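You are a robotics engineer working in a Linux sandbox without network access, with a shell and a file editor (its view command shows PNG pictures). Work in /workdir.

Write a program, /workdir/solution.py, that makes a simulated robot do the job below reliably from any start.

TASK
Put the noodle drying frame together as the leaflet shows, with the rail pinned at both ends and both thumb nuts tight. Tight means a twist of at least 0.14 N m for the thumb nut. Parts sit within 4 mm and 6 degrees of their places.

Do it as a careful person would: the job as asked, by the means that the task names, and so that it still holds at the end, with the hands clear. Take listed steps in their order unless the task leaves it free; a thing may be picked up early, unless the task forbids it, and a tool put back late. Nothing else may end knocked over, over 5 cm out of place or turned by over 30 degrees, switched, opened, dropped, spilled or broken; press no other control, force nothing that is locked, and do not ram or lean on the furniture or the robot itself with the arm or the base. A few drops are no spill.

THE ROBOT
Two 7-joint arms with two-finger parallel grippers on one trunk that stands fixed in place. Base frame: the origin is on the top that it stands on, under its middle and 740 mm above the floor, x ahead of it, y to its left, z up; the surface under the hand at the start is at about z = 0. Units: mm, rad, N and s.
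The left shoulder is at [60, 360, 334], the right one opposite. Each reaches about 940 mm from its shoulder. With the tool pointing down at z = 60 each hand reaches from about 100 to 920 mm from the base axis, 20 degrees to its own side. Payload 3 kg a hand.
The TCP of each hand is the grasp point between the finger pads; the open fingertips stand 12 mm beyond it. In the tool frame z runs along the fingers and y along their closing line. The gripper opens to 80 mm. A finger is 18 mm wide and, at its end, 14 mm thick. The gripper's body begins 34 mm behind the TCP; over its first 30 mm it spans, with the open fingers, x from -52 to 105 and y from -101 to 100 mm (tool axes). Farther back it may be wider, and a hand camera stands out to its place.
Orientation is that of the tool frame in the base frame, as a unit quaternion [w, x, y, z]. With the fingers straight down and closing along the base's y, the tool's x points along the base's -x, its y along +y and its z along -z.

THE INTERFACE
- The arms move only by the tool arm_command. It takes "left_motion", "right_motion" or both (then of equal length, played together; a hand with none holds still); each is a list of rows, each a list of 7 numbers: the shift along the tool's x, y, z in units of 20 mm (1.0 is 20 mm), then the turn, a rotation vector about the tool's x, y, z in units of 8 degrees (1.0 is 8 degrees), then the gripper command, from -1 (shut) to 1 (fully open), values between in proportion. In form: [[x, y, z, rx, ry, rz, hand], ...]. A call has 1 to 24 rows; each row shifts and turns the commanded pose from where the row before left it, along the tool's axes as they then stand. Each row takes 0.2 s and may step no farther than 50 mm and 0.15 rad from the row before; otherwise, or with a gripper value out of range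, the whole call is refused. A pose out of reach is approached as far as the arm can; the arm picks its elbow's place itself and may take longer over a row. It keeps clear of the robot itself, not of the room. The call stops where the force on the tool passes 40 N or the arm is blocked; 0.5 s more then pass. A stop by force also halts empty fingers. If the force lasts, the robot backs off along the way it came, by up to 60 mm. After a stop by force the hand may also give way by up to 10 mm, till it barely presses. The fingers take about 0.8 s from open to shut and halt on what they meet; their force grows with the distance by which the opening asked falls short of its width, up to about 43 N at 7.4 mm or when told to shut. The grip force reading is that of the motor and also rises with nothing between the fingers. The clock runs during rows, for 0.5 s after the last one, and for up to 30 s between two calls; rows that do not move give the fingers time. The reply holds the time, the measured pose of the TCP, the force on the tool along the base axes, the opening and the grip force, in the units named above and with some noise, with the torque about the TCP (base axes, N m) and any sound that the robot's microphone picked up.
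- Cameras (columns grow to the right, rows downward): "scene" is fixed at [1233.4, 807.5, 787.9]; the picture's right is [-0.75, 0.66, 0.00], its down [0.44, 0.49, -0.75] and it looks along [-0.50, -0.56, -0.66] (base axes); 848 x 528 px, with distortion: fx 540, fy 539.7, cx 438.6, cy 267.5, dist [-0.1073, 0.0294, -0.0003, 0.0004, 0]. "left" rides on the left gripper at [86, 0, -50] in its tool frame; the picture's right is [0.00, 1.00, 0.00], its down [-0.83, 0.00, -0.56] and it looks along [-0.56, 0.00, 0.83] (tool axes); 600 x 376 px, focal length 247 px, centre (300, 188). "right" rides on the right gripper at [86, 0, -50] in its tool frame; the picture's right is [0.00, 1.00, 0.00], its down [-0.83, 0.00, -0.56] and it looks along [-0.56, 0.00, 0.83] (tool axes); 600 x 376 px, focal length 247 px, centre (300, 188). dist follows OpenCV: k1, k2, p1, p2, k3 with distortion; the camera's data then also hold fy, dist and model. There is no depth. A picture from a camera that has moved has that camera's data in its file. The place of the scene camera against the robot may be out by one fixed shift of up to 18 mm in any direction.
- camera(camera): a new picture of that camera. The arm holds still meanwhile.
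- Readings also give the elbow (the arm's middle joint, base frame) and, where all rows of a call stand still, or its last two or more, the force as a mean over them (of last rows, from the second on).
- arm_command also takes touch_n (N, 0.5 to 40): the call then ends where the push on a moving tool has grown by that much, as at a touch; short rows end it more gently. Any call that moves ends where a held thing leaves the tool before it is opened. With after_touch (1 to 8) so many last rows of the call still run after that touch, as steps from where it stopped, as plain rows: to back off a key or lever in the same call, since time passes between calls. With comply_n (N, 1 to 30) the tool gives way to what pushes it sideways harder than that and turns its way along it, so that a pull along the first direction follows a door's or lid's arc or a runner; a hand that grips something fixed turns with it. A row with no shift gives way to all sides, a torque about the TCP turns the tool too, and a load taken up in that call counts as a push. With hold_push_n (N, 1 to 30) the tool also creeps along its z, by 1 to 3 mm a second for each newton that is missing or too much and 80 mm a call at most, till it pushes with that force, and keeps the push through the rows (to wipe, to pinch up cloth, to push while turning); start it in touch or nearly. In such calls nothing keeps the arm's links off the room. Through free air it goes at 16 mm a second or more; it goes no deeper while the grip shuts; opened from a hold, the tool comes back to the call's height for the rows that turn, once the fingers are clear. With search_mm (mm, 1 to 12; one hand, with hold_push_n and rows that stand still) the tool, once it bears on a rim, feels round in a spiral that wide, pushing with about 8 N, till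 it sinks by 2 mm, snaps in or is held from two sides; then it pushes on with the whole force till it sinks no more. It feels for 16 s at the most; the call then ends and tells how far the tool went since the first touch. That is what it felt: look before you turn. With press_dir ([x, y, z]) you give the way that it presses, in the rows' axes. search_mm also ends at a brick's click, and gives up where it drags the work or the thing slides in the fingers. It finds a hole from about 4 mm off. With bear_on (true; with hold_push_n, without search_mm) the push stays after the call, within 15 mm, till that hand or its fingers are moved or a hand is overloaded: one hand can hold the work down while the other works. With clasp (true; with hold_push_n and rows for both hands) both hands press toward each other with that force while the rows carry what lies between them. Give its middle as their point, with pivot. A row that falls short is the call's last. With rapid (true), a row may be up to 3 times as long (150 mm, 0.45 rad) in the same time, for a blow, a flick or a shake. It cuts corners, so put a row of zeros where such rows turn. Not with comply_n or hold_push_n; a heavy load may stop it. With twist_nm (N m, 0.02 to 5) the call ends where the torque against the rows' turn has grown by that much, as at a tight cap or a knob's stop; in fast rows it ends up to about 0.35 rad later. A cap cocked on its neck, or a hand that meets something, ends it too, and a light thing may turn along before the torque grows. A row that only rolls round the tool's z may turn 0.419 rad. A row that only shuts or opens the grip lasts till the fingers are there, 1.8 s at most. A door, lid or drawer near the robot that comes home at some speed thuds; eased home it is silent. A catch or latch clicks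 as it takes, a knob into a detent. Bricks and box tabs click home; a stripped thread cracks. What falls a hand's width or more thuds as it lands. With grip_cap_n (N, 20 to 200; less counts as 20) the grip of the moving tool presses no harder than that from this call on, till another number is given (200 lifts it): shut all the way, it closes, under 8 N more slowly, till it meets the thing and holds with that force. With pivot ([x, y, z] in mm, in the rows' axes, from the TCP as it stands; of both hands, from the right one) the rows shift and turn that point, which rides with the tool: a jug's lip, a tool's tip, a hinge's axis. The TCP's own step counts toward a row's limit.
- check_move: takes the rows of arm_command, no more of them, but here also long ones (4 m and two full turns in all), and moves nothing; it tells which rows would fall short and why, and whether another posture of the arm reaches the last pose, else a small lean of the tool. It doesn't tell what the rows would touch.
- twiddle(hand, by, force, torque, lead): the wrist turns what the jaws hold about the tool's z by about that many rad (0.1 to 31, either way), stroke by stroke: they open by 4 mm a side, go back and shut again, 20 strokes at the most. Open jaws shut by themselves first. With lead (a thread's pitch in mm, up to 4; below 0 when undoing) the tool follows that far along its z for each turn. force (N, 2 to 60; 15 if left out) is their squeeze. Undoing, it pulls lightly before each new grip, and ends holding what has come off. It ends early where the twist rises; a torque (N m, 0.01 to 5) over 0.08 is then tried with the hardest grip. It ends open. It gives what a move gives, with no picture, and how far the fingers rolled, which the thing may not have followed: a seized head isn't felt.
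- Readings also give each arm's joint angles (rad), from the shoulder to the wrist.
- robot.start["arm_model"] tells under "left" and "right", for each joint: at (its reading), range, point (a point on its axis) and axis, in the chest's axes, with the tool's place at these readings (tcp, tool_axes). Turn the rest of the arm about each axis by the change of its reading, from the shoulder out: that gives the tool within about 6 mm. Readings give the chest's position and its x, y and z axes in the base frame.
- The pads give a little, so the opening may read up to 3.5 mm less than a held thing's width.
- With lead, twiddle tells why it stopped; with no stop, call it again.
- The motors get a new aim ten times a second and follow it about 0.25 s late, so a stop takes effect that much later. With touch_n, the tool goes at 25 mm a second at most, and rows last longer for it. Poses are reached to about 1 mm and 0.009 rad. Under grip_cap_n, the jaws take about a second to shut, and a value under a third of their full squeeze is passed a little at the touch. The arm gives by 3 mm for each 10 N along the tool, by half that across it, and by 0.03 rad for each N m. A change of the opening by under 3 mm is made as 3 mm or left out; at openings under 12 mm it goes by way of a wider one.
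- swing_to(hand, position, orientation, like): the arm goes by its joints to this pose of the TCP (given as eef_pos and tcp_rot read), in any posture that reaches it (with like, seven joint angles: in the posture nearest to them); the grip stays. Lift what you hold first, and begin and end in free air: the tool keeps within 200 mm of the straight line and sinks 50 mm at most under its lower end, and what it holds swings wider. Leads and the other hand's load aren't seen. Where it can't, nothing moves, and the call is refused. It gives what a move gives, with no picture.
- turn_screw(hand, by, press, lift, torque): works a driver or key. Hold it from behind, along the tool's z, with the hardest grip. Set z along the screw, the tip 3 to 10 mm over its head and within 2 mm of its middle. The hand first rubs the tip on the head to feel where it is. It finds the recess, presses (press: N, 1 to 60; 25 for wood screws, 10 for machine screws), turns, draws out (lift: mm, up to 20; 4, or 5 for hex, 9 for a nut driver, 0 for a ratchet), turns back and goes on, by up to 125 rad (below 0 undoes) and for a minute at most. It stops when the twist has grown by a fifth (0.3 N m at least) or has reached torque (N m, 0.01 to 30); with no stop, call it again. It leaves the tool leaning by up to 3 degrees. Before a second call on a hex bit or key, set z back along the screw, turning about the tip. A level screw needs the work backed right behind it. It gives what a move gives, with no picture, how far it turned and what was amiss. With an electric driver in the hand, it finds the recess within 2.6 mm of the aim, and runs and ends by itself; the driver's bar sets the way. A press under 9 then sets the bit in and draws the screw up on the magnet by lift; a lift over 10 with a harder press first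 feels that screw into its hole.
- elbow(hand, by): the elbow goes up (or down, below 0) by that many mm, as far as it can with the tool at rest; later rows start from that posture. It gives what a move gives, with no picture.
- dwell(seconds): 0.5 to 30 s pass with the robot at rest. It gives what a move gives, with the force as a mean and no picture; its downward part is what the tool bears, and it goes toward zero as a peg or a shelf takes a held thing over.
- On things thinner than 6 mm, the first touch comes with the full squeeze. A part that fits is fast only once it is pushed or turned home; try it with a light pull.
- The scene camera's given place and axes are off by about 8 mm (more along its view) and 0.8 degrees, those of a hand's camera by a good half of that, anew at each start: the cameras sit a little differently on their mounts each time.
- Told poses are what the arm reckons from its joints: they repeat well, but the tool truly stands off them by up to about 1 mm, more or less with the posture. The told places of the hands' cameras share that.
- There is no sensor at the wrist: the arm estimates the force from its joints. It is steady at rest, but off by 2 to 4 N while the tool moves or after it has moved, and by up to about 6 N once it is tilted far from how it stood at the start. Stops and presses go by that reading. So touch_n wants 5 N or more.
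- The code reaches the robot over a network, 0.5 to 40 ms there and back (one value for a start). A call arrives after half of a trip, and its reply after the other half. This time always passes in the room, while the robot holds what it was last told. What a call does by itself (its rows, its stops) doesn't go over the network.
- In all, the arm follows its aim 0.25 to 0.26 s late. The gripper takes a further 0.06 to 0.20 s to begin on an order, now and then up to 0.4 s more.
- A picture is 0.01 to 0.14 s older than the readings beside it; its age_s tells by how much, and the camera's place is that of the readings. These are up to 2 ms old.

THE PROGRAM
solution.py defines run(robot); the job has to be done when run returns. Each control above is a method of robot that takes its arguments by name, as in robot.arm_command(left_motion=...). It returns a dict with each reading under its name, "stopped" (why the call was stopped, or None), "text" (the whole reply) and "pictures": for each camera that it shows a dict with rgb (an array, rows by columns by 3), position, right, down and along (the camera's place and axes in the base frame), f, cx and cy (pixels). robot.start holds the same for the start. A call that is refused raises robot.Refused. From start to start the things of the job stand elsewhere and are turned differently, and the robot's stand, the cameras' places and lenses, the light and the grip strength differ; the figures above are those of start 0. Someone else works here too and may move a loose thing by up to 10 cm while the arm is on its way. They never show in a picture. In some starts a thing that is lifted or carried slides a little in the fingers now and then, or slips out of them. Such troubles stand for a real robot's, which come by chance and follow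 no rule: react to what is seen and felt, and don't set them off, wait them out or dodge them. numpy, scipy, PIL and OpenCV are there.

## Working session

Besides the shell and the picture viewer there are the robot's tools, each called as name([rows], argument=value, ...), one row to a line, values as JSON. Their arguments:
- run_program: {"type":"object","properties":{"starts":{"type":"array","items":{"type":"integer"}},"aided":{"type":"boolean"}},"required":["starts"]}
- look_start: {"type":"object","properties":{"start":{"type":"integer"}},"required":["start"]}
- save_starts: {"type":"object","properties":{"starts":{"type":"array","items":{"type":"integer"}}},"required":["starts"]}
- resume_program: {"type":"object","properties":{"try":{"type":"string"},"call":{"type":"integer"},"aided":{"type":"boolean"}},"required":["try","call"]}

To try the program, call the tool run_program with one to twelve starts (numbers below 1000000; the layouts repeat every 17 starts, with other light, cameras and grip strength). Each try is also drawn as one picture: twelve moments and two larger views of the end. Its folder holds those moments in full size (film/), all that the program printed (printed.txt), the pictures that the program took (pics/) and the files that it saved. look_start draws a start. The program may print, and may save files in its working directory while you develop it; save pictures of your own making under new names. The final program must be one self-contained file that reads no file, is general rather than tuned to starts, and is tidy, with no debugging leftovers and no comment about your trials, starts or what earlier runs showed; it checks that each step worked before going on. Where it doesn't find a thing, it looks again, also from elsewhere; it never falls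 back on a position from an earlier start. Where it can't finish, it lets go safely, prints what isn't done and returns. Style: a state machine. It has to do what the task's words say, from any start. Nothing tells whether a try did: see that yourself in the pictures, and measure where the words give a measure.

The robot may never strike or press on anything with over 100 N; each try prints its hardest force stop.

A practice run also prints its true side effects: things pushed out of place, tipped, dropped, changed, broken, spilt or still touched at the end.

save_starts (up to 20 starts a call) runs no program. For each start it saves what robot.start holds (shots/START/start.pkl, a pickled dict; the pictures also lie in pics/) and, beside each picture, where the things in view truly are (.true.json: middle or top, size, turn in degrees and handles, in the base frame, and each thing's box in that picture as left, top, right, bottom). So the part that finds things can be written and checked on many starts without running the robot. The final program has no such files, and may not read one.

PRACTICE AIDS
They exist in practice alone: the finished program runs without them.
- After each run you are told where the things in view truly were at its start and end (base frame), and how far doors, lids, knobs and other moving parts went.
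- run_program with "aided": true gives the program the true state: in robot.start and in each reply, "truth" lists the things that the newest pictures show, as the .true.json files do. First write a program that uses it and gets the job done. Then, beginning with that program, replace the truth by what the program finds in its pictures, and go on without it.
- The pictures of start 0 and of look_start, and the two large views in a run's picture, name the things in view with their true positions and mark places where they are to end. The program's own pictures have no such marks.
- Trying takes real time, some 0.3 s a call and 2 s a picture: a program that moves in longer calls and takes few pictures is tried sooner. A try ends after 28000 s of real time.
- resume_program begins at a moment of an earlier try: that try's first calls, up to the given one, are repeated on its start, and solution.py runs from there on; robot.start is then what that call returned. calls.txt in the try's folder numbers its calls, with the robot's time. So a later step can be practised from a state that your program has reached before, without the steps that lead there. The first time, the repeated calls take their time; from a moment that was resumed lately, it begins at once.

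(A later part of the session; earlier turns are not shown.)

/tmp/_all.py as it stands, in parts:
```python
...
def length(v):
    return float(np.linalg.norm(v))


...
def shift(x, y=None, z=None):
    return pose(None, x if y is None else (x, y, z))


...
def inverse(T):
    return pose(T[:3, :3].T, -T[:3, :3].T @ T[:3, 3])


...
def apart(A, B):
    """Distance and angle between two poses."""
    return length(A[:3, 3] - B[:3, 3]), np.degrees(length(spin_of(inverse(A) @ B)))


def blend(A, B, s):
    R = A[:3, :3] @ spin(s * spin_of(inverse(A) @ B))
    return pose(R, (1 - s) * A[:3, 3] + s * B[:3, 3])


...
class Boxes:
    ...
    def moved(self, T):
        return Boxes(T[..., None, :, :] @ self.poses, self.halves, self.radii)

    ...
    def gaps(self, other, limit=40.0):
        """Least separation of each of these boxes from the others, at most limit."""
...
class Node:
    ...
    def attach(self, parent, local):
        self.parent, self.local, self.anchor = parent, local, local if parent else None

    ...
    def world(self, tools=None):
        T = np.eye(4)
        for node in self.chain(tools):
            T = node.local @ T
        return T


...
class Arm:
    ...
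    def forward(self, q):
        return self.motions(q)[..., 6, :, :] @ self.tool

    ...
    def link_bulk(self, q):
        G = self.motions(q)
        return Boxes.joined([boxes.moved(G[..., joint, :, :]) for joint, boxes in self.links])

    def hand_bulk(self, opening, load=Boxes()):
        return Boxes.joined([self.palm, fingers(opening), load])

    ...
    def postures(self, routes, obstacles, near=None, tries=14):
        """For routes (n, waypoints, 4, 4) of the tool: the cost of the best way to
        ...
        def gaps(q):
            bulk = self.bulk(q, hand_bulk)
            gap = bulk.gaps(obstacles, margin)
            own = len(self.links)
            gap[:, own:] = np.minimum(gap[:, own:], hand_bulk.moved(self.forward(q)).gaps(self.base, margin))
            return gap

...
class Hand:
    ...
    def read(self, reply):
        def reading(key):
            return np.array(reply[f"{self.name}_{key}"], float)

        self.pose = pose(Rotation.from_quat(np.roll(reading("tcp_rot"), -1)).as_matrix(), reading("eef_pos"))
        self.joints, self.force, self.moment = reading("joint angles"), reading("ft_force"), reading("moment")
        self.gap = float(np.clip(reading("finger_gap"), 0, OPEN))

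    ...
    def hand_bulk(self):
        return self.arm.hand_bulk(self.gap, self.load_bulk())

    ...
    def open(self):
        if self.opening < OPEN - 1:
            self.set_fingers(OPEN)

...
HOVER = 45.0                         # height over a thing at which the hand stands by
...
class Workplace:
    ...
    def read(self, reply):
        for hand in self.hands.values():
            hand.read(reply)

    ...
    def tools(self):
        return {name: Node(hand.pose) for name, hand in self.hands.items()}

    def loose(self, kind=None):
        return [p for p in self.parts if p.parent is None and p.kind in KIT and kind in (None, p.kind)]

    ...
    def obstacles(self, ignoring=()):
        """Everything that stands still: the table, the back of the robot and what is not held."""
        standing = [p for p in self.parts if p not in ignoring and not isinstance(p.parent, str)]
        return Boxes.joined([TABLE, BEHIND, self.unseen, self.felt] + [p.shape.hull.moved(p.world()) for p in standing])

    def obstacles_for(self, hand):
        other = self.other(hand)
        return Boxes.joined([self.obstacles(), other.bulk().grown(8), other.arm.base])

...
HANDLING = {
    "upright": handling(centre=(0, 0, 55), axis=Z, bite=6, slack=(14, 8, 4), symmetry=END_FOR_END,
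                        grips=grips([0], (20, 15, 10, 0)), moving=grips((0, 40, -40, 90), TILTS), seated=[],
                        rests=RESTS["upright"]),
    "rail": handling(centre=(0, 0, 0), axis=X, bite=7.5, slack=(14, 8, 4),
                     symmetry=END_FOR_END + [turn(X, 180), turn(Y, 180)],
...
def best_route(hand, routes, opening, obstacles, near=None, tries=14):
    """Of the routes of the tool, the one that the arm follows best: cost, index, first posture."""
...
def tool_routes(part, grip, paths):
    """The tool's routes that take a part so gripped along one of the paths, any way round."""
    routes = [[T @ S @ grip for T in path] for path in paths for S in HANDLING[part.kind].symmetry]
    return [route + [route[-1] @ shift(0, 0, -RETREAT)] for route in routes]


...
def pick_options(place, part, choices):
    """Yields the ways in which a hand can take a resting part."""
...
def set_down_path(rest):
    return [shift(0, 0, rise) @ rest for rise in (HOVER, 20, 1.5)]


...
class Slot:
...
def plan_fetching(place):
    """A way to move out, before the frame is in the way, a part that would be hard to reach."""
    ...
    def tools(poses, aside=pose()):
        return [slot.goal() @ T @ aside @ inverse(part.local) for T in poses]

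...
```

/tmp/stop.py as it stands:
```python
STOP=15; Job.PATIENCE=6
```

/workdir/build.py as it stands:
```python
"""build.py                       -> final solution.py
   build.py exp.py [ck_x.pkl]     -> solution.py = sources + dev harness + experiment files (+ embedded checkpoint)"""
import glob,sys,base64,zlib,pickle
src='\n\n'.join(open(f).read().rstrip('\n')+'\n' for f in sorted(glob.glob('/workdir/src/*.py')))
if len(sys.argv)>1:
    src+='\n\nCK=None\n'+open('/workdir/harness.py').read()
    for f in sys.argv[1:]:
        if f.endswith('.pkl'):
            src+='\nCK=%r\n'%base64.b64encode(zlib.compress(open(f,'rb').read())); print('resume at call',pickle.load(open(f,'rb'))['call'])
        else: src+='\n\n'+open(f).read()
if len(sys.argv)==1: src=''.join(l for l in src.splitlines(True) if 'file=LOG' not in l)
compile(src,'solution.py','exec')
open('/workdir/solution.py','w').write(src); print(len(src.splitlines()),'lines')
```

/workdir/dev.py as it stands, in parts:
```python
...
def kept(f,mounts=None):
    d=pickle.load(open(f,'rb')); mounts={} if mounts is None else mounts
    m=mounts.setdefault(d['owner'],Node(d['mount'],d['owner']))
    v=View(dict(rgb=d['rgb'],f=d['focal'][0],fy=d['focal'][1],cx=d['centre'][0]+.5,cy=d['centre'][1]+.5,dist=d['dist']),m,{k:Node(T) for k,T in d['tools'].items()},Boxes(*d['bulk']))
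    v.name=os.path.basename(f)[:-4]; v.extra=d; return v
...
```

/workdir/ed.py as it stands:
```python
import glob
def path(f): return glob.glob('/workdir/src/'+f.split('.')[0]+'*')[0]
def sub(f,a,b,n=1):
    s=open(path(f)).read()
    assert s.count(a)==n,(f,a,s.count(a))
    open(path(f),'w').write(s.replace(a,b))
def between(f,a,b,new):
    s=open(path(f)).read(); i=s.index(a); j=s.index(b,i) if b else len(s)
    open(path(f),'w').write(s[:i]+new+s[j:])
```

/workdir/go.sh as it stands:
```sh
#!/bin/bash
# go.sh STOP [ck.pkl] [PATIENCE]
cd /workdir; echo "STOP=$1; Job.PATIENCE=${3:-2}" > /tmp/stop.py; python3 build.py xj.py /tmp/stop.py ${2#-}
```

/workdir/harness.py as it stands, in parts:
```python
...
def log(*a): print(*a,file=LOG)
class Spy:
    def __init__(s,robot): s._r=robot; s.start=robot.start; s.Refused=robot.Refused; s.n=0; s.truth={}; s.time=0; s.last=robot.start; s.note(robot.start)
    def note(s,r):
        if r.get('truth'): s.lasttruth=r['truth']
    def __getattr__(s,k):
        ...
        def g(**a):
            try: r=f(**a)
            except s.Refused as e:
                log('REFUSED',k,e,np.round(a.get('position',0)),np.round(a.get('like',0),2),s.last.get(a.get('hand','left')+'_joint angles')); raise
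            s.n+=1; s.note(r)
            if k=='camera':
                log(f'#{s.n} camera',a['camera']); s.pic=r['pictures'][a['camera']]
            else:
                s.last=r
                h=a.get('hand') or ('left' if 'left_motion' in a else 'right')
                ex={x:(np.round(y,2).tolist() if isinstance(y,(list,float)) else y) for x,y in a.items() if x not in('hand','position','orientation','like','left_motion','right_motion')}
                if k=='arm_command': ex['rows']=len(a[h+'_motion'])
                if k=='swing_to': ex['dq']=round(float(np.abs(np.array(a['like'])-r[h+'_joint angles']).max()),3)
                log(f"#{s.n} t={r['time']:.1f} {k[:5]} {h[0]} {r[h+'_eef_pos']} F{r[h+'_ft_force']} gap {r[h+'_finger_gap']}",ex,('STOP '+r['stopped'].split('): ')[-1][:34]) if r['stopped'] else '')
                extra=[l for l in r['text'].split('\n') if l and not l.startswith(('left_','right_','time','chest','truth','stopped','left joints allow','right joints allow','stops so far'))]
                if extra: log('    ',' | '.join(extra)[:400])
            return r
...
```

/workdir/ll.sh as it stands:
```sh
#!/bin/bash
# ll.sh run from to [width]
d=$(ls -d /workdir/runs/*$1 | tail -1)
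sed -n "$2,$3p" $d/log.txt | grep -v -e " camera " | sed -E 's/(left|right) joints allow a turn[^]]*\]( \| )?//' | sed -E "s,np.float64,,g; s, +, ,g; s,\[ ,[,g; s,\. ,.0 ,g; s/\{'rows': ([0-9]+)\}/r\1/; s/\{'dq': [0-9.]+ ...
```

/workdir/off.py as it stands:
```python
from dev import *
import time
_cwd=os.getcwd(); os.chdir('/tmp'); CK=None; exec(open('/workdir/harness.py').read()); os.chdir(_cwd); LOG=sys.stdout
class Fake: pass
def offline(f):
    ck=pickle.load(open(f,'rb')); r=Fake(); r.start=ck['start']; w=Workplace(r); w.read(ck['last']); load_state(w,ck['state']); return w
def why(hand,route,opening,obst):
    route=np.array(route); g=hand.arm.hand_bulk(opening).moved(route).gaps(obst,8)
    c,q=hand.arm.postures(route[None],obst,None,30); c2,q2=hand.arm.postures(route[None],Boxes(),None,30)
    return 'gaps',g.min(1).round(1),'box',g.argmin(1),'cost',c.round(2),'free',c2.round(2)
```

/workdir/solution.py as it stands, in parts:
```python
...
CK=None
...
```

```bash
cd /workdir && cat src/e_arm.py; sed -n 57,61p runs/027_start13/calls.txt | cut -c1-400; ./ll.sh 027_start9 108 122 260
```

```text
# ----------------------------------------------------------------------------
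# The arms: kinematics, bulk and paths
# ----------------------------------------------------------------------------

DOWN = pose(np.diag([-1.0, 1.0, -1.0]))
OPEN = 80.0


def fingers(opening):
    g = opening / 2
    return Boxes.spanning(*[(both(x), (side * (g + y0), side * (g + y1)), z) for side in both(1)
                            for x, y0, y1, z in ((9, 0, 14, (-6, 12)), (10, 6, 20, (-16, -6)),
                                                 (10.5, 11, 26, (-36, -16)))])


def palm(hand):
    """The hand without its fingers, padded by the room that it is to be given."""
    knob = (-48, 48 if hand == "left" else -48, -130)
    return Boxes.joined([
        Boxes.spanning((both(20), both(102), (-120, -34)), rounded=6),
        Boxes.spanning(((-52, -28), both(16), (-82, -45))),
        Boxes([shift(87, 0, -66) @ turn(Y, -34)], [(14, 14, 14)]),
        Boxes.capsule((20, 0, -92), (80, 0, -72), 7),
        Boxes.spanning((both(44), both(44), (-185, -95)), rounded=28),
        Boxes.capsule((0, 0, -134), knob, 26)]).grown(3)


class Arm:
    LEVERS = np.array([800, 800, 500, 600, 330, 330, 200.0])

    def __init__(self, start, hand):
        model = start["arm_model"][hand]
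        chest = pose(np.array(start["chest axes"], float).T, start["chest position"])
        self.hand = hand
        self.rest = np.array(model["at"], float)
        self.low, self.high = np.array(model["range"], float).T
        self.points = carry(chest, model["point"])
        self.axes = unit(np.array(model["axis"], float) @ chest[:3, :3].T)
        self.crosses = np.array([np.cross(np.eye(3), a) for a in self.axes])
        self.tool = chest @ pose(Rotation.from_matrix(np.array(model["tool_axes"]).T).as_matrix(), model["tcp"])
        self.palm = palm(hand)
        self.links = self.link_capsules()
        self.base = Boxes.capsule(self.points[0], self.points[0] * (1, 1, 0), 100)
        self.random = np.random.default_rng(0)

    def link_capsules(self):
        """(joint, capsules) of the links, as they stand at the model's own readings."""
        shoulder, _, upper, elbow, wrist, _, flange = self.points
        up, forward = unit(upper - shoulder), -self.axes[4] * np.sign(self.axes[4] @ (elbow - wrist))
        tool_z = self.tool[:3, 2]
        out = unit(flange - wrist - tool_z * ((flange - wrist) @ tool_z))
        mirror = -1 if self.hand == "left" else 1
        side = mirror * np.cross(out, tool_z)
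        hinge = mirror * np.cross(unit(elbow - upper), -up)
        head = wrist + 88 * out
        layout = [(1, shoulder, upper - 90 * up, 64),
                  (2, upper - 90 * up, elbow + 45 * hinge, 62), (2, elbow - 60 * hinge, elbow + 60 * hinge, 58),
                  (3, elbow - 45 * hinge, wrist - 290 * forward, 60),
                  (4, wrist - 290 * forward, wrist - 200 * forward + 10 * side, 57),
                  (4, wrist - 190 * forward + 40 * side, wrist - 90 * forward + 85 * side, 44),
                  (4, wrist - 90 * forward + 85 * side, wrist + 85 * side, 46),
                  (4, wrist - 5 * side, wrist + 80 * side, 54),
                  (5, wrist, head - 10 * tool_z, 52), (5, head + 10 * tool_z, head - 38 * tool_z, 48)]
        return [(joint, Boxes.capsule(a, b, radius + 8)) for joint, a, b, radius in layout]

    def motions(self, q):
        """How each link has moved from the model's posture: (..., 7, 4, 4)."""
        angle = (np.asarray(q, float) - self.rest)[..., None, None]
        R = np.eye(3) + np.sin(angle) * self.crosses + (1 - np.cos(angle)) * (self.crosses @ self.crosses)
        G = np.zeros(R.shape[:-2] + (4, 4))
        G[..., :3, :3], G[..., 3, 3] = R, 1
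        G[..., :3, 3] = self.points - (R @ self.points[..., None])[..., 0]
        for j in range(1, 7):
            G[..., j, :, :] = G[..., j - 1, :, :] @ G[..., j, :, :]
        return G

    def forward(self, q):
        return self.motions(q)[..., 6, :, :] @ self.tool

    def jacobian(self, q):
        """The tool's poses and Jacobians, with lengths in units of 300 mm."""
        G = self.motions(q)
        T = G[:, 6] @ self.tool
        axes = (G[..., :3, :3] @ self.axes[..., None])[..., 0]
        points = (G[..., :3, :3] @ self.points[..., None])[..., 0] + G[..., :3, 3]
        J = np.concatenate([np.cross(axes, T[:, None, :3, 3] - points) / 300, axes], axis=2)
        return T, J.transpose(0, 2, 1)

    def solve(self, targets, q, rounds):
        """Joint angles for the target poses, found from q, and which of them were reached."""
        q, busy = q.copy(), np.arange(len(q))
        for _ in range(rounds):
            T, J = self.jacobian(q[busy])
            turned = Rotation.from_matrix(targets[busy, :3, :3] @ T[:, :3, :3].transpose(0, 2, 1))
            error = np.hstack([(targets[busy, :3, 3] - T[:, :3, 3]) / 300, turned.as_rotvec()])
            size = np.linalg.norm(error, axis=1)
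            far = size > 1e-3
            busy, J, error, size = busy[far], J[far], error[far], size[far, None, None]
            if not len(busy):
                break
            damped = J @ J.transpose(0, 2, 1) + np.eye(6) * (1e-4 + 0.05 * np.minimum(size, 1))
            step = (J.transpose(0, 2, 1) @ np.linalg.solve(damped, error[..., None]))[..., 0]
            step /= np.maximum(np.abs(step).max(1, keepdims=True) / 0.5, 1)
            q[busy] = np.clip(q[busy] + step, self.low + 0.05, self.high - 0.05)
        reached = np.ones(len(q), bool)
        reached[busy] = False
        return q, reached

    def seeds(self, targets, count):
        way = targets[:, :2, 3] - self.points[0, :2]
        bearing = np.arctan2(way[:, 1], way[:, 0]) * self.axes[0, 2]
        q = np.tile([0, 0.5, 0, 1.8, 0, 0.8, 0], (len(targets), count, 1))
        swivel = self.random.uniform(-1, 1, count)
        q[..., 0], q[..., 2] = bearing[:, None] - 0.8 * swivel, swivel
        q[..., 4] = self.random.permutation(np.linspace(-2.2, 2.2, count))
        q[..., 6] = self.random.permutation(np.linspace(self.low[6] + 0.6, self.high[6] - 0.6, count))
        return q

    def link_bulk(self, q):
        G = self.motions(q)
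        return Boxes.joined([boxes.moved(G[..., joint, :, :]) for joint, boxes in self.links])

    def hand_bulk(self, opening, load=Boxes()):
        return Boxes.joined([self.palm, fingers(opening), load])

    def bulk(self, q, hand_bulk):
        return Boxes.joined([self.link_bulk(q), hand_bulk.moved(self.forward(q))])

    def strain(self, q):
        """How awkward postures are: near a joint's limit, stretched out or near singular."""
        room = np.minimum(q - self.low, self.high - q)
        J = self.jacobian(q)[1]
        agility = np.sqrt(np.maximum(np.linalg.eigvalsh(J @ J.transpose(0, 2, 1))[:, 0], 0))
        cost = (12 * (np.maximum(0.55 - room, 0) ** 2).sum(1) + 4 * np.maximum(1.1 - q[:, 3], 0) ** 2
                + 0.25 * q[:, 2] ** 2 + 0.05 * q[:, 4] ** 2 + 40 * np.maximum(0.25 - agility, 0) ** 2)
        return np.where((room.min(1) < 0.15) | (q[:, 3] < 0.68) | (agility < 0.05), np.inf, cost)

    def postures(self, routes, obstacles, near=None, tries=14):
        """For routes (n, waypoints, 4, 4) of the tool: the cost of the best way to
        follow each (inf if there is none) and its joint angles at the waypoints."""
        count, steps = routes.shape[:2]
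        seeds = self.seeds(routes[:, 0], tries)
        if near is not None:
            seeds[:, 0] = near
        owner = np.repeat(np.arange(count), tries)
        q, cost = np.zeros((len(owner), steps, 7)), np.zeros(len(owner))
        alive, last = np.arange(len(owner)), seeds.reshape(-1, 7)
        for k in range(steps):
            if not len(alive):
                break
            found, reached = self.solve(routes[owner[alive], k], last, 15 if k else 35)
            if k:
                reached &= np.abs(found - last).max(1) < 0.9
            alive, last = alive[reached], found[reached]
            if len(alive):
                cost[alive] = np.maximum(cost[alive], self.strain(last))
                fine = np.isfinite(cost[alive])
                alive, last = alive[fine], last[fine]
                q[alive, k] = last
        total = np.full(len(owner), np.inf)
        if len(alive):
            gap = self.link_bulk(q[alive]).gaps(obstacles, 35).min((1, 2))
            total[alive] = np.where(gap > 0, cost[alive] + (1 - gap / 35) ** 2 * 1.5, np.inf)
            if near is not None:
                total[alive] += 0.04 * ((q[alive, 0] - near) ** 2).sum(1)
        best = total.reshape(count, tries).argmin(1) + np.arange(count) * tries
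        return total[best], q[best]

    def path(self, start, goal, hand_bulk, obstacles, over=None, margin=16.0):
        """Joint waypoints from start to goal that keep clear of the obstacles, or None.
        If it easily can, the tool stays over the area ((x0, x1), (y0, y1))."""
        levers = self.LEVERS + np.linalg.norm(hand_bulk.poses[:, :3, 3], axis=1).max() * (np.arange(7) > 3) * 0.5

        def gaps(q):
            bulk = self.bulk(q, hand_bulk)
            gap = bulk.gaps(obstacles, margin)
            own = len(self.links)
            gap[:, own:] = np.minimum(gap[:, own:], hand_bulk.moved(self.forward(q)).gaps(self.base, margin))
            return gap

        ends = gaps(np.array([start, goal]))
        places = self.forward(np.array([start, goal]))[:, :3, 3]

        def free(a, b, area=None):
            q = np.linspace(a, b, int(length((b - a) * levers) / 14) + 2)
            if area is not None:
                track, bounds = self.forward(q)[:, :2, 3], np.vstack([places[:, :2], np.transpose(area)])
                if (track < bounds.min(0) - 10).any() or (track > bounds.max(0) + 10).any():
                    return False
            need = np.minimum(margin, np.minimum(*[
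                gap + 0.08 * np.maximum(np.linalg.norm((q - end) * levers, axis=1, keepdims=True) - 10, 0)
                for gap, end in zip(ends, (start, goal))])) - 0.5
            return all((gaps(q[k::4]) >= need[k::4]).all() for k in range(min(4, len(q))))

        def via(share, level, straight):
            """The posture so far along the way, at least this high, and over the straight line if asked."""
            q = start + share * (goal - start)
            T = self.forward(q)
            rise = max(level - T[2, 3], 0)
            spot = np.r_[(places[0] + share * (places[1] - places[0]))[:2], level] if straight else T[:3, 3] + rise * Z
            found, reached = self.solve(pose(T[:3, :3], spot)[None], q[None], 25)
            return found[0] if reached[0] else q + (0, -rise / 700, 0, 0, 0, 0, 0)

        def shortened(points, area=None):
            result, k = [points[0]], 0
            while k < len(points) - 1:
                k = next(j for j in range(len(points) - 1, k, -1) if j == k + 1 or free(points[k], points[j], area))
                result.append(points[k])
            return result

        top = places[:, 2].max()
        for area in [None] if over is None else [over, None]:
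            if free(start, goal, area):
                return [start, goal]
            for level in (top, *(h for h in (120, 200, 280, 360, 440) if h > top + 20)):
                shares = (0, 0.5, 1) if area is None else (0, 0.25, 0.5, 0.75, 1)
                points = [start, *(via(share, level, area is not None) for share in shares), goal]
                if all(free(*leg, area) for leg in zip(points, points[1:])):
                    return shortened(points, area)
        trees = [[start]], [[goal]]
        for k in range(400):
            aim = np.clip(start + (goal - start) * self.random.random() + self.random.normal(0, 0.6, 7),
                          self.low + 0.2, self.high - 0.2)
            grown, other = trees[k % 2], trees[1 - k % 2]
            branch = min(grown, key=lambda b: length((b[-1] - aim) * levers))
            step = aim - branch[-1]
            aim = branch[-1] + step * min(1, self.random.uniform(60, 400) / length(step * levers))
            if free(branch[-1], aim):
                grown.append(branch + [aim])
                meeting = min(other, key=lambda b: length((b[-1] - aim) * levers))
                if free(aim, meeting[-1]):
                    points = grown[-1] + meeting[::-1]
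                    return shortened(points[::-1] if k % 2 else points)
        return None
57 150.6 s swing_to
58 152.0 s swing_to
59 153.8 s swing_to
60 155.4 s dwell
61 158.0 s swing_to
 = v023s
#68 t=176.8 arm_c l [820.4 214.3 92.7] F[-0.8 -1.9 0.8] gap 32.2 r4 
#69 t=179.5 arm_c l [820.5 213.8 48.2] F[0.0 -1.4 2.1] gap 32.2 {touch_n: 15 rows: 11} 
#70 t=180.8 arm_c l [820.5 213.8 48.1] F[-0.2 -1.4 2.1] gap 16.5 r2 
#71 t=182.3 arm_c l [820.4 214.0 103.2] F[-0.4 -1.6 -0.4] gap 16.5 r5 
STATE relay
#72 t=185.9 swing l [747.3 89.9 112.4] F[1.8 -1.0 -4.4] gap 16.5  STOP the arm was blocked (forearm on so
 the left forearm leant on something up to 33 N
 near left [0.457 1.347 0.188 0.463 -0.644 1.723 -0.873] [54.0 0.0 1.0 -2.0 60.0 60.0 60.0 60.0 60.0 60.]
TROUBLE the left arm did not get there: stopped (left hand): the arm was blocked (forearm on something outside); the commanded pose is now the measured one
STATE recover
#73 t=187.4 dwell r [330.3 -720.0 379.6] F[0.2 0.7 0.9] gap 80.0 {seconds: 1} 
 the left forearm leant on something up to 19 N
 near left [0.457 1.346 0.188 0.463 -0.642 1.724 -0.873] [54.0 0.0 1.0 -2.0 60.0 60.0 60.0 60.0 60.0 60.]
```

```bash
cd /workdir && cat > /tmp/t.py <<'E'
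from off import *
for d in ['027_start13','027_start9']:
    w=offline(f'runs/{d}/ck_00.pkl')
    while True:
        p=plan_fetching(w)
        if p.part.kind=='pin': break
        p.part.local=p.rest; w.moved.append(p.part)
    print(p.part.kind,p.hand.name,p.part.local[:3,3],p.rest[:3,3],p.joints)
    h=p.hand; part=p.part; tool=shift(0,0,HOVER+10)@part.world()@p.grip
    h.joints=p.joints; h.gap=16.5; h.pose=tool; part.attach(h.name,inverse(p.grip)); h.load=part
    routes=tool_routes(part,inverse(part.local),[set_down_path(p.rest)])
    cost,best,joints=best_route(h,routes,h.gap+5,w.obstacles_for(h),h.joints,40)
    path=h.arm.path(h.joints,joints,h.hand_bulk(),w.obstacles_for(h),w.table_top+(70,-70))
    print(cost,[pp.local[:3,3] for pp in w.parts if pp.kind=='leaflet'])
    for a,b in zip(path,path[1:]):
        for q in np.linspace(a,b,4): print(q,h.arm.forward(q)[:3,3].round(),h.arm.link_bulk(q).gaps(w.obstacles(),60)[:5].round())
        print()
E
cp /tmp/t.py t_x.py; python3 t_x.py
```

```text
FETCH nut 4.66667590462308 True
FETCH nut inf False
FETCH pin 4.562979102765831 False
pin left [756.15 119.33  29.  ] [ 480. -166.   29.] [ 0.53  1.    0.    1.23 -0.97  1.27 -0.97]
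0.28258449949100456 [array([461.53, 124.77,  -0.01])]
[ 0.53  1.    0.    1.23 -0.97  1.27 -0.97] [752. 111. 102.] [44. 57. 60. 60. 60.]
[ 0.54  0.99  0.03  1.21 -0.83  1.31 -0.83] [732.  91. 101.] [43. 56. 60. 60. 60.]
[ 0.54  0.98  0.05  1.19 -0.68  1.34 -0.69] [710.  69. 101.] [43. 55. 60. 60. 60.]
[ 0.54  0.97  0.08  1.16 -0.54  1.38 -0.55] [686.  43. 102.] [43. 54. 60. 60. 60.]

[ 0.54  0.97  0.08  1.16 -0.54  1.38 -0.55] [686.  43. 102.] [43. 54. 60. 60. 60.]
[ 0.54  0.97  0.1   1.16 -0.41  1.4  -0.39] [664.  22.  99.] [43. 55. 60. 60. 60.]
[ 0.53  0.96  0.12  1.15 -0.28  1.43 -0.22] [642.  -0.  99.] [44. 55. 60. 60. 60.]
[ 0.53  0.96  0.14  1.14 -0.15  1.45 -0.06] [620. -25. 102.] [45. 56. 60. 60. 60.]

[ 0.53  0.96  0.14  1.14 -0.15  1.45 -0.06] [620. -25. 102.] [45. 56. 60. 60. 60.]
[0.51 0.95 0.18 1.22 0.12 1.4  0.26] [568. -73.  90.] [46. 57. 60. 60. 60.]
[0.5  0.94 0.22 1.3  0.38 1.35 0.57] [ 523. -119.   91.] [48. 59. 60. 60. 60.]
[0.49 0.92 0.26 1.38 0.65 1.3  0.88] [ 488. -161.  102.] [50. 60. 60. 60. 60.]

[0.49 0.92 0.26 1.38 0.65 1.3  0.88] [ 488. -161.  102.] [50. 60. 60. 60. 60.]
[0.49 0.93 0.26 1.38 0.65 1.3  0.88] [ 488. -161.   99.] [50. 60. 60. 60. 60.]
[0.49 0.94 0.26 1.38 0.65 1.3  0.88] [ 488. -161.   96.] [50. 60. 60. 60. 60.]
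[0.49 0.94 0.26 1.37 0.65 1.29 0.88] [ 488. -161.   93.] [50. 60. 60. 60. 60.]

FETCH nut 1.647420058337972 True
FETCH nut inf True
FETCH pin inf False
pin left [829.37 215.75  29.01] [ 444. -166.   29.] [ 0.23  1.07 -0.08  0.99  0.08  1.09  0.42]
0.13755015821653716 [array([470.43, 180.87,   0.05])]
[ 0.23  1.07 -0.08  0.99  0.08  1.09  0.42] [829. 216. 100.] [60. 60. 60. 60. 60.]
[ 0.27  1.    0.02  1.12 -0.01  1.04  0.38] [793. 145.  96.] [60. 60. 60. 60. 60.]
[ 0.31  0.93  0.12  1.26 -0.1   1.    0.34] [746.  73.  96.] [60. 60. 60. 60. 60.]
[ 0.36  0.85  0.21  1.4  -0.19  0.95  0.3 ] [688.   2. 100.] [60. 60. 60. 60. 60.]

[ 0.36  0.85  0.21  1.4  -0.19  0.95  0.3 ] [688.   2. 100.] [60. 60. 60. 60. 60.]
[ 0.4   0.81  0.31  1.53 -0.28  0.89  0.26] [617. -63.  93.] [60. 60. 60. 60. 60.]
[ 0.45  0.76  0.4   1.66 -0.37  0.82  0.22] [ 536. -121.   90.] [56. 50. 60. 60. 60.]
[ 0.49  0.71  0.49  1.79 -0.47  0.76  0.18] [ 444. -166.   90.] [50. 34. 42. 60. 60.]
```

```bash
cd /workdir && cat > /tmp/e.py <<'E'
from ed import *
s=open('harness.py').read()
s=s.replace("""                if k=='swing_to': ex['dq']=round(float(np.abs(np.array(a['like'])-r[h+'_joint angles']).max()),3)
""","""                if k=='swing_to':
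                    ex['dq']=round(float(np.abs(np.array(a['like'])-r[h+'_joint angles']).max()),3)
                    if ex['dq']>0.06: log('  SWING from',before[h+'_joint angles'],'like',np.round(a['like'],2),'to',np.round(a['position']),'got',r[h+'_joint angles'])
""").replace("""                s.last=r
""","""                before,s.last=s.last,r
""")
open('harness.py','w').write(s)
E
cp /tmp/e.py e_.py && python3 e_.py && ./go.sh 1 - 0; grep -h "'dq'" runs/027*/log.txt | grep -o "'dq': [0-9.]*" | sort | uniq -c | sort -k3 -n | tail -12
```

```text
2664 lines
      1 'dq': 0.188
      1 'dq': 0.197
      1 'dq': 0.202
      1 'dq': 0.203
      1 'dq': 0.239
      1 'dq': 0.262
      1 'dq': 0.302
      1 'dq': 0.356
      1 'dq': 0.642
      1 'dq': 0.736
      1 'dq': 0.8
      1 'dq': 1.306
```

run_program(starts=[9], aided=true)

```text
start 9: the program ran to its end; ended at 133 s after 62 calls; force stops 0; side effects: none; picture: runs/028_start9/film.png
truly, at the start (base frame, mm): frame plank middle [660.0, 153.0, 14.0], turned -88.0 degrees; frame upright middle [730.0, 363.0, 8.0], turned 9.0 degrees; notched arm middle [638.0, 688.0, 11.0], turned -97.0 degrees; locking pin middle [829.0, 216.0, 26.0], turned 88.0 degrees; frame upright middle [722.0, 441.0, 8.0], turned 6.0 degrees; notched arm middle [722.0, 567.0, 11.0], turned -82.0 degrees; locking pin middle [793.0, 221.0, 24.0], turned -88.0 degrees; frame rail middle [750.0, 150.0, 10.0], turned 90.0 degrees; drying rod middle [711.0, -301.0, 16.0], turned -172.0 degrees; drying rod middle [705.0, -262.0, 16.0], turned -172.0 degrees; drying rod middle [698.0, -218.0, 16.0], turned -172.0 degrees; drying rod middle [692.0, -176.0, 16.0], turned -172.0 degrees; drying rod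 middle [686.0, -135.0, 16.0], turned -172.0 degrees; drying rod middle [680.0, -93.0, 16.0], turned -172.0 degrees; thumb nut middle [838.0, 78.0, 8.0], turned 150.0 degrees; thumb nut middle [791.0, 160.0, 8.0], turned 80.0 degrees
truly, at the end (base frame, mm): frame plank middle [660.0, 153.0, 14.0], turned -88.0 degrees; frame upright middle [730.0, 363.0, 8.0], turned 9.0 degrees; notched arm middle [638.0, 688.0, 11.0], turned -97.0 degrees; locking pin middle [829.0, 216.0, 26.0], turned 88.0 degrees; frame upright middle [722.0, 441.0, 8.0], turned 6.0 degrees; notched arm middle [722.0, 567.0, 11.0], turned -82.0 degrees; locking pin middle [793.0, 221.0, 24.0], turned -88.0 degrees; frame rail middle [750.0, 150.0, 10.0], turned 90.0 degrees; drying rod middle [711.0, -301.0, 16.0], turned -172.0 degrees; drying rod middle [705.0, -262.0, 16.0], turned -172.0 degrees; drying rod middle [698.0, -218.0, 16.0], turned -172.0 degrees; drying rod middle [692.0, -176.0, 16.0], turned -172.0 degrees; drying rod middle [686.0, -135.0, 16.0], turned -172.0 degrees; drying rod middle [680.0, -93.0, 16.0], turned -172.0 degrees; thumb nut middle [835.0, 82.0, 8.0], turned -141.0 degrees; thumb nut middle [409.0, 661.0, 8.0], turned 125.0 degrees
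Trouble: the nut has slipped out of the fingers.
Not done: upright, upright, rail, pin, pin, arm, arm, nut, nut, rod, rod, rod, rod, rod, rod
```

```bash
cd /workdir && grep -E "'dq': (0\.[1-9]|[1-9])" runs/027*/log.txt | cut -c6-150; grep SWING runs/028*/log.txt; for r in 027_start9 027_start13; do grep -n -A3 -B3 "forearm on so" runs/$r/printed.txt runs/$r/calls.txt | head -5; done; ls runs/027_start9 | grep -v "^v[0-9]" | tr '\n' ' '
```

```text
027_start0/log.txt:#77 t=185.6 swing l [633.5, 522.5, 330.8] F[0.0, 1.0, -0.5] gap 79.9 {'dq': 0.118} 
027_start0/log.txt:#593 t=944.0 swing l [624.2, 114.6, 394.9] F[-1.2, -1.8, -1.0] gap 79.9 {'dq': 0.144} 
027_start0/log.txt:#629 t=995.4 swing l [580.0, 380.8, 291.7] F[0.2, -0.7, 1.5] gap 79.9 {'dq': 0.197} 
027_start0/log.txt:#826 t=1279.0 swing l [579.6, 383.6, 288.3] F[1.1, -1.0, -2.1] gap 79.9 {'dq': 0.111} 
027_start0/log.txt:#945 t=1445.8 swing r [437.0, 136.6, 176.9] F[1.6, 0.0, 0.0] gap 0.0 {'dq': 0.166} STOP the held thing left the tool; the 
027_start0/log.txt:#975 t=1494.7 swing r [665.3, 148.8, 281.8] F[2.3, 0.1, 2.2] gap 79.5 {'dq': 0.145} 
027_start12/log.txt:#153 t=246.8 swing r [604.9, -419.2, 257.9] F[2.4, -2.5, 0.4] gap 80.1 {'dq': 0.125} 
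027_start12/log.txt:#302 t=630.9 swing r [605.8, -424.1, 340.3] F[2.8, -1.4, 1.1] gap 36.4 {'dq': 0.137} 
027_start13/log.txt:#59 t=153.8 swing l [553.0, -114.9, 95.6] F[-0.5, -0.4, -0.7] gap 16.6 {'dq': 0.736} STOP the arm was blocked (forearm on so
027_start13/log.txt:#320 t=439.2 swing r [630.6, -487.8, 330.1] F[0.1, -1.1, -0.8] gap 79.7 {'dq': 0.105} 
027_start13/log.txt:#507 t=555.9 swing r [733.2, -417.3, 453.1] F[1.0, -0.2, 0.5] gap 79.7 {'dq': 0.122} 
027_start13/log.txt:#546 t=606.9 swing l [613.0, 429.3, 390.7] F[-1.7, 1.0, -0.1] gap 16.6 {'dq': 0.167} 
027_start13/log.txt:#668 t=775.4 swing r [520.2, -14.9, 346.6] F[-0.5, -1.2, -0.2] gap 79.7 {'dq': 0.118} 
027_start13/log.txt:#909 t=1140.7 swing r [722.6, -254.3, 575.5] F[-0.4, -1.7, -0.6] gap 79.9 {'dq': 0.202} 
027_start18/log.txt:#153 t=341.5 swing r [584.9, -323.1, 280.3] F[-1.2, 0.7, -0.4] gap 19.8 {'dq': 0.188} 
027_start18/log.txt:#238 t=417.3 swing l [780.3, 132.8, 242.2] F[1.1, -2.4, -0.3] gap 0.0 {'dq': 0.642} STOP the held thing left the tool; the 
027_start18/log.txt:#271 t=468.5 swing r [749.9, -441.5, 460.6] F[-0.4, -0.2, 0.8] gap 80.0 {'dq': 0.122} 
027_start18/log.txt:#286 t=490.7 swing r [750.7, -448.4, 469.3] F[-0.8, -1.6, 1.8] gap 80.0 {'dq': 0.117} 
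027_start18/log.txt:#309 t=527.9 swing r [560.1, -438.2, 226.2] F[-1.1, -1.1, -0.1] gap 80.0 {'dq': 0.167} 
027_start18/log.txt:#414 t=842.0 swing r [620.6, -452.2, 350.7] F[-1.7, -1.7, -0.4] gap 36.2 {'dq': 0.131} 
027_start18/log.txt:#425 t=859.7 swing l [612.4, 295.6, 360.5] F[-1.4, -0.6, -0.3] gap 23.9 {'dq': 0.175} 
027_start20/log.txt:#215 t=294.5 swing r [675.9, -535.8, 439.2] F[1.9, -0.7, 1.6] gap 79.6 {'dq': 0.172} 
027_start20/log.txt:#267 t=375.9 swing l [751.3, 582.0, 110.5] F[2.0, -4.3, 2.9] gap 0.0 {'dq': 0.8} STOP the held thing left the tool; the 
027_start20/log.txt:#382 t=730.2 swing l [589.5, 439.6, 334.4] F[-0.5, 0.0, -1.6] gap 36.1 {'dq': 0.133} 
027_start20/log.txt:#421 t=779.3 swing l [571.6, 226.8, 297.7] F[-0.1, 0.5, -1.3] gap 80.0 {'dq': 0.142} 
027_start22/log.txt:#247 t=429.0 swing r [673.0, -288.9, 341.7] F[-0.6, -0.7, 1.2] gap 80.2 {'dq': 0.118} 
027_start22/log.txt:#357 t=582.1 swing l [565.1, 248.0, 360.2] F[-0.8, -0.5, -1.1] gap 24.3 {'dq': 0.108} 
027_start22/log.txt:#358 t=583.2 swing l [565.4, 247.8, 263.1] F[-2.4, -1.3, -0.7] gap 24.3 {'dq': 0.109} 
027_start22/log.txt:#718 t=1452.9 swing r [623.9, -460.5, 392.7] F[-0.7, 2.0, -0.6] gap 79.4 {'dq': 0.131} 
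027_start27/log.txt:#219 t=364.2 swing l [657.8, 362.6, 377.3] F[-1.9, -0.9, 1.4] gap 79.9 {'dq': 0.302} 
027_start27/log.txt:#461 t=712.7 swing l [485.7, 600.2, 172.1] F[-0.9, -0.7, -6.6] gap 0.0 {'dq': 0.262} STOP the held thing left the tool; the 
027_start4/log.txt:#67 t=171.2 swing l [331.8, 426.6, 72.3] F[-0.5, -1.8, -0.7] gap 80.0 {'dq': 0.151} 
027_start4/log.txt:#129 t=306.9 swing r [112.4, -627.1, 62.1] F[0.5, 0.7, 0.4] gap 45.8 {'dq': 0.111} 
027_start4/log.txt:#145 t=330.2 swing r [406.4, -534.4, 122.2] F[1.6, 1.4, -0.4] gap 45.8 {'dq': 0.203} 
027_start4/log.txt:#146 t=332.9 swing r [397.6, -254.1, 200.7] F[-1.5, 1.9, 5.3] gap 45.8 {'dq': 0.356} 
027_start4/log.txt:#273 t=469.3 swing r [405.0, -288.9, 165.0] F[-0.3, 2.6, 5.0] gap 16.5 {'dq': 0.132} 
027_start9/log.txt:#8 t=12.5 swing l [596.9, 456.9, 339.9] F[2.2, -1.4, -2.7] gap 80.0 {'dq': 0.239} 
027_start9/log.txt:#72 t=185.9 swing l [747.3, 89.9, 112.4] F[1.8, -1.0, -4.4] gap 16.5 {'dq': 1.306} STOP the arm was blocked (forearm on so
027_start9/log.txt:#155 t=360.0 swing r [677.2, -452.4, 355.5] F[0.8, -0.6, -0.2] gap 80.0 {'dq': 0.114} 
027_start9/log.txt:#368 t=612.0 swing l [621.6, 484.2, 408.3] F[1.1, 0.4, -1.1] gap 80.0 {'dq': 0.126} 
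  SWING from [0.574, -0.136, -0.066, 2.306, -0.757, 0.794, -1.613] like [ 0.03 -0.01 -0.04  2.11 -0.67  1.13 -1.26] to [596. 457. 340.] got [0.278, -0.005, -0.283, 2.108, -0.67, 1.136, -1.257]
  SWING from [0.255, 1.089, 0.15, 1.164, -0.527, 0.529, -2.435] like [ 0.15  0.34 -0.23  2.2  -0.27  0.82 -0.9 ] to [569. 435. 120.] got [0.271, 0.976, 0.047, 1.33, -0.529, 0.529, -2.166]
runs/027_start9/printed.txt:1:Trouble: the left arm did not get there: stopped (left hand): the arm was blocked (forearm on something outside); the commanded pose is now the measured one.
runs/027_start9/printed.txt-2-The frame is together.
runs/027_start13/printed.txt:1:Trouble: the left arm did not get there: stopped (left hand): the arm was blocked (forearm on something outside); the commanded pose is now the measured one.
runs/027_start13/printed.txt-2-Trouble: something has been moved.
runs/027_start13/printed.txt-3-Trouble: the rail does not go through the windows.
runs/027_start13/printed.txt-4-Trouble: the pin does not go in.
calls.txt ck_00.pkl ck_01.pkl ck_02.pkl ck_03.pkl ck_04.pkl ck_05.pkl ck_06.pkl ck_07.pkl ck_08.pkl ck_09.pkl ck_10.pkl ck_11.pkl ck_12.pkl ck_13.pkl ck_14.pkl ck_15.pkl film film.png log.txt pics printed.txt solution.py 
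```

```bash
cd /workdir && grep -n PLAN runs/027_start13/log.txt | head -3; grep -n PLAN runs/027_start9/log.txt | head -4; cat > t_x.py <<'E'
from off import *
w=offline('runs/027_start13/ck_00.pkl')
v=kept('runs/027_start13/v017l.pkl'); part=min(w.loose('pin'),key=lambda p:length(p.local[:2,3]-(756,119)))
h=w.hands['left']; tool=v.tools['left'].local
c,q=h.arm.postures(tool[None,None],w.obstacles(),None,40); print(c,q)
for o in pick_options(w,part,HANDLING['pin'].moving):
    if o.hand is h and apart(shift(0,0,HOVER+10)@part.world()@o.grip,tool)[1]<5: p=o; break
h.joints=p.joints; h.gap=16.5; h.pose=tool; part.attach(h.name,inverse(p.grip)); h.load=part
print(p.joints)
for k in range(6):
    routes=tool_routes(part,inverse(part.local),[set_down_path(shift(444,-238,29))])
    cost,best,joints=best_route(h,routes,h.gap+5,w.obstacles_for(h),h.joints,40)
    path=h.arm.path(h.joints,joints,h.hand_bulk(),w.obstacles_for(h),w.table_top+(70,-70))
    print(cost)
    for q in path: print(q,h.arm.forward(q)[:3,3].round(),h.arm.link_bulk(q).gaps(w.obstacles(),60)[:5].round())
E
python3 t_x.py
```

```text
45:PLAN nut right 2.38 [853.99 -28.26   0.  ] [  -2.9    -0.78   18.99 -166.07  -21.86  -52.36] [ 624. -418.    0.] cpu 42.4
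76:PLAN pin left 0.58 [756.15 119.33  29.  ] [  -4.25   -7.36   17.79 -117.    -67.55  -67.55] [ 444. -238.   29.] cpu 84.1
134:PLAN upright left 0.25 [803.37 402.96   8.  ] [  -8.85   -0.     55.   -147.45   -0.01 -103.23] False cpu 116.0
47:PLAN nut left 0.23 [791.55 159.37   0.01] [ -0.    -0.    16.   -68.88 166.3    0.  ] [408. 662.   0.] cpu 39.6
74:PLAN nut left 1.41 [837.68  77.54  -0.  ] [  0.     0.    18.68 175.73   0.    38.96] [480. -58.   0.] cpu 55.1
102:PLAN pin left 1.74 [829.37 215.75  29.01] [  -9.18   -2.46   18.48 -154.81  -20.38  -75.5 ] [ 444. -166.   29.] cpu 86.6
150:PLAN pin left 0.92 [793.28 220.4   28.99] [  -2.46   -9.18   18.48 -110.28  -84.62  -53.78] [ 444. -166.   29.] cpu 120.1
[0.05] [[[ 0.58  1.05 -0.03  1.18 -1.04  1.35 -0.94]]]
[ 0.55  1.05  0.03  1.17 -1.09  1.38 -0.92]
0.3506094812939962
[ 0.55  1.05  0.03  1.17 -1.09  1.38 -0.92] [753. 112. 102.] [42. 57. 60. 60. 60.]
[ 0.58  1.04  0.1   1.05 -0.61  1.5  -0.52] [677.  25. 102.] [37. 51. 60. 60. 60.]
[ 0.58  1.07  0.17  0.95 -0.16  1.59 -0.01] [602. -61. 102.] [37. 52. 60. 60. 60.]
[0.57 1.07 0.3  1.19 0.75 1.36 0.95] [ 451. -234.  102.] [39. 54. 60. 60. 60.]
[0.57 1.09 0.3  1.18 0.74 1.35 0.94] [ 451. -234.   92.] [38. 54. 60. 60. 60.]
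0.3504443624439091
[ 0.55  1.05  0.03  1.17 -1.09  1.38 -0.92] [753. 112. 102.] [42. 57. 60. 60. 60.]
[ 0.58  1.04  0.1   1.05 -0.61  1.5  -0.52] [677.  25. 102.] [37. 51. 60. 60. 60.]
[ 0.58  1.07  0.16  0.95 -0.16  1.59 -0.01] [602. -61. 102.] [37. 52. 60. 60. 60.]
[0.58 1.09 0.29 1.18 0.75 1.36 0.94] [ 451. -234.   92.] [38. 53. 60. 60. 60.]
0.355019239337193
[ 0.55  1.05  0.03  1.17 -1.09  1.38 -0.92] [753. 112. 102.] [42. 57. 60. 60. 60.]
[ 0.59  1.05  0.09  1.04 -0.6   1.51 -0.52] [677.  25. 102.] [36. 50. 60. 60. 60.]
[ 0.59  1.07  0.15  0.94 -0.15  1.6  -0.01] [602. -61. 102.] [36. 50. 60. 60. 60.]
[0.6  1.08 0.25 1.18 0.78 1.37 0.93] [ 451. -234.   92.] [35. 50. 60. 60. 60.]
0.3584392569518146
[ 0.55  1.05  0.03  1.17 -1.09  1.38 -0.92] [753. 112. 102.] [42. 57. 60. 60. 60.]
[ 0.56  1.03  0.13  1.07 -0.63  1.49 -0.51] [677.  25. 102.] [40. 54. 60. 60. 60.]
[ 0.55  1.05  0.21  0.98 -0.2   1.57 -0.  ] [602. -61. 102.] [41. 57. 60. 60. 60.]
[0.51 1.08 0.39 1.2  0.67 1.33 0.97] [ 451. -234.  102.] [47. 60. 60. 60. 60.]
[0.52 1.1  0.38 1.19 0.67 1.33 0.97] [ 451. -234.   92.] [46. 60. 60. 60. 60.]
0.35047503854399564
[ 0.55  1.05  0.03  1.17 -1.09  1.38 -0.92] [753. 112. 102.] [42. 57. 60. 60. 60.]
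[ 0.58  1.04  0.1   1.05 -0.61  1.5  -0.52] [677.  25. 102.] [37. 51. 60. 60. 60.]
[ 0.58  1.07  0.16  0.95 -0.16  1.59 -0.01] [602. -61. 102.] [37. 52. 60. 60. 60.]
[0.58 1.09 0.29 1.18 0.75 1.36 0.94] [ 451. -234.   92.] [38. 54. 60. 60. 60.]
0.3509288447158051
[ 0.55  1.05  0.03  1.17 -1.09  1.38 -0.92] [753. 112. 102.] [42. 57. 60. 60. 60.]
[ 0.58  1.04  0.11  1.05 -0.61  1.5  -0.52] [677.  25. 102.] [38. 51. 60. 60. 60.]
[ 0.58  1.07  0.17  0.96 -0.17  1.59 -0.01] [602. -61. 102.] [38. 53. 60. 60. 60.]
[0.56 1.07 0.31 1.19 0.74 1.36 0.95] [ 451. -234.  102.] [40. 55. 60. 60. 60.]
[0.57 1.09 0.31 1.18 0.74 1.35 0.94] [ 451. -234.   92.] [39. 55. 60. 60. 60.]
```

```bash
cd /workdir && cat > t_x.py <<'E'
from off import *
w=offline('runs/028_start9/ck_00.pkl'); A=w.hands['left'].arm
def test(A,a,b,g):
    a,b,g=map(np.array,(a,b,g)); Ta,Tb,Tg=A.forward(np.array([a,b,g]))
    S=np.linspace(0,1,201)
    for name,tr in (('cart',[blend(Ta,Tb,s) for s in S]),('joint',[A.forward(a+s*(b-a)) for s in S])):
        e=np.array([apart(T,Tg) for T in tr]); k=(e[:,0]+4*e[:,1]).argmin(); print(name,S[k],e[k],(Tg-tr[k])[:3,3])
test(A,[0.255, 1.089, 0.15, 1.164, -0.527, 0.529, -2.435],[0.15,0.34,-0.23,2.2,-0.27,0.82,-0.9],[0.271, 0.976, 0.047, 1.33, -0.529, 0.529, -2.166])
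A=offline('runs/027_start13/ck_00.pkl').hands['left'].arm
test(A,[0.58,1.07,0.17,0.95,-0.16,1.59,-0.01],[0.57,1.07,0.3,1.19,0.75,1.36,0.95],[0.663,1.34,0.148,0.48,0.058,1.887,0.361])
E
python3 t_x.py; grep -h -A1 "swing_to\|swing" runs/00[3-9]*/printed.txt | head -20 | cut -c1-300
```

```text
cart 0.125 [21.59  0.51] [19.49  9.2  -1.21]
joint 0.145 [3.66 3.07] [2.72 2.4  0.44]
cart 0.295 [6.16 5.27] [-2.82 -1.23 -5.34]
joint 0.265 [10.09  9.18] [ 2.28 -1.94  9.64]
swing 38.0 [ 0.6  0.9 -0.5] [0.   0.23 0.  ] [0.34, 0.379, 0.037, 1.911, -0.017, 0.857, 0.387] None
swing 41.5 [-0.1 -0.6  0. ] [-0.03 -0.16  0.21] [1.072, 0.562, -0.756, 1.906, 0.501, 0.869, 1.285] None
swing 46.1 [0. 0. 0.] [ 0.08  0.08 -0.16] [-0.131, 0.438, 0.415, 2.018, -0.258, 0.738, -1.133] None
swing 49.4 [-0.4 -0.4  0.1] [-0.11  0.19 -0.02] [0.958, 0.698, -0.6, 1.916, 0.592, 0.363, 0.003] None
swing 53.2 [-0.2 -0.1 -0.2] [-0.09 -0.18 -0.14] [-0.103, 0.332, 0.216, 2.337, -1.196, 0.112, -1.712] None
swing 55.7 [0.3 0.1 0.2] [ 0.02 -0.04 -0.13] [-0.3, 0.443, 0.213, 2.253, -1.11, 0.042, -1.995] None
swing 58.9 [-0.1  0.3  0.3] [ 0.24 -0.08 -0.  ] [-0.384, 0.611, 0.466, 1.852, -0.386, 0.766, -1.281] None
swing 62.7 [ 0.4 -0.4  0.1] [ 0.21 -0.01  0.03] [-1.293, 0.862, 0.894, 2.037, -1.314, 0.361, -2.466] None
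swing 65.9 [ 0.1  0.5 -0.5] [ 0.05  0.07 -0.09] [-1.189, 1.098, 0.899, 1.464, -0.545, 1.105, -1.833] None
swing 68.6 [-0.1  0.5 -1.2] [ 0.08 -0.08 -0.08] [-0.956, 0.873, 0.595, 1.672, -0.644, 0.799, -1.637] None
swing 72.2 [ 0.  -0.1  0.1] [-0.23 -0.23 -0.11] [-0.19, 0.709, -0.274, 1.712, 0.267, 0.754, -0.599] None
swing 75.1 [-0.1  0.5  0.4] [ 0.07 -0.04  0.25] [0.251, 0.613, -0.178, 2.018, 0.316, 0.18, -0.173] None
swing 77.7 [ 0.2 -0.3  0.3] [0.21 0.08 0.15] [0.382, 0.764, -0.229, 1.806, 0.288, 0.253, -0.021] None
swing 81.2 [ 0.2 -0.1  0. ] [ 0.03 -0.05 -0.  ] [0.007, 0.714, 0.15, 1.775, -1.286, 0.155, -1.642] None
swing 83.2 [ 0.2  0.8 -0.1] [-0.04  0.31  0.13] [-0.031, 0.874, 0.36, 1.567, -1.295, 0.354, -2.028] None
swing 87.2 [0.3 0.1 0.4] [-0.12  0.24  0.19] [0.822, 1.047, -0.536, 1.473, 0.588, 0.286, -0.243] None
swing 88.9 [-0.1  0.2  0.1] [0.12 0.06 0.14] [0.89, 0.904, -0.485, 1.538, 0.367, 0.494, -0.192] None
swing 92.3 [ 0.5 -1.1  0.2] [-0.23  0.11 -0.11] [0.173, 0.129, -0.161, 1.99, 0.028, 1.025, -0.002] None
swing 94.2 [ 0.3  0.7 -0.5] [0.23 0.11 0.  ] [0.545, 0.616, 0.012, 1.663, -0.005, 0.862, 0.559] None
swing 97.5 [ 0.1 -0.2 -0.1] [0.12 0.01 0.19] [0.059, 0.728, 0.586, 1.714, -0.117, 0.621, -0.822] None
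```

```bash
cd /workdir && cat build.py && cat > x6.py <<'E'
def run(robot):
    ck=pickle.loads(zlib.decompress(base64.b64decode(CK)))
    A=Arm(ck['start'],'left'); q0=np.array(robot.start['left_joint angles']); print(q0,A.low,A.high)
    q1=np.array([0.57,1.07,0.3,1.19,0.75,1.36,0.95])
    def go(q):
        T=A.forward(q); r=robot.swing_to(hand='left',position=T[:3,3].tolist(),orientation=np.roll(Rotation.from_matrix(T[:3,:3]).as_quat(),1).tolist(),like=list(map(float,q)))
        print(r['time'],q,r['left_joint angles'],r['stopped']); return r
    print(robot.start['time'])
    for s in (.25,.5,.75,1): go(q0+s*(q1-q0))
    for s in (.5,0): go(q0+s*(q1-q0))
    for s in (.5,1): go(q0+s*(q1-q0))
    go(q0); print(go(q1)['text'])
E
python3 build.py x6.py runs/027_start13/ck_00.pkl
```

```text
"""build.py                       -> final solution.py
   build.py exp.py [ck_x.pkl]     -> solution.py = sources + dev harness + experiment files (+ embedded checkpoint)"""
import glob,sys,base64,zlib,pickle
src='\n\n'.join(open(f).read().rstrip('\n')+'\n' for f in sorted(glob.glob('/workdir/src/*.py')))
if len(sys.argv)>1:
    src+='\n\nCK=None\n'+open('/workdir/harness.py').read()
    for f in sys.argv[1:]:
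        if f.endswith('.pkl'):
            src+='\nCK=%r\n'%base64.b64encode(zlib.compress(open(f,'rb').read())); print('resume at call',pickle.load(open(f,'rb'))['call'])
        else: src+='\n\n'+open(f).read()
if len(sys.argv)==1: src=''.join(l for l in src.splitlines(True) if 'file=LOG' not in l)
compile(src,'solution.py','exec')
open('/workdir/solution.py','w').write(src); print(len(src.splitlines()),'lines')
resume at call 28
2643 lines
```

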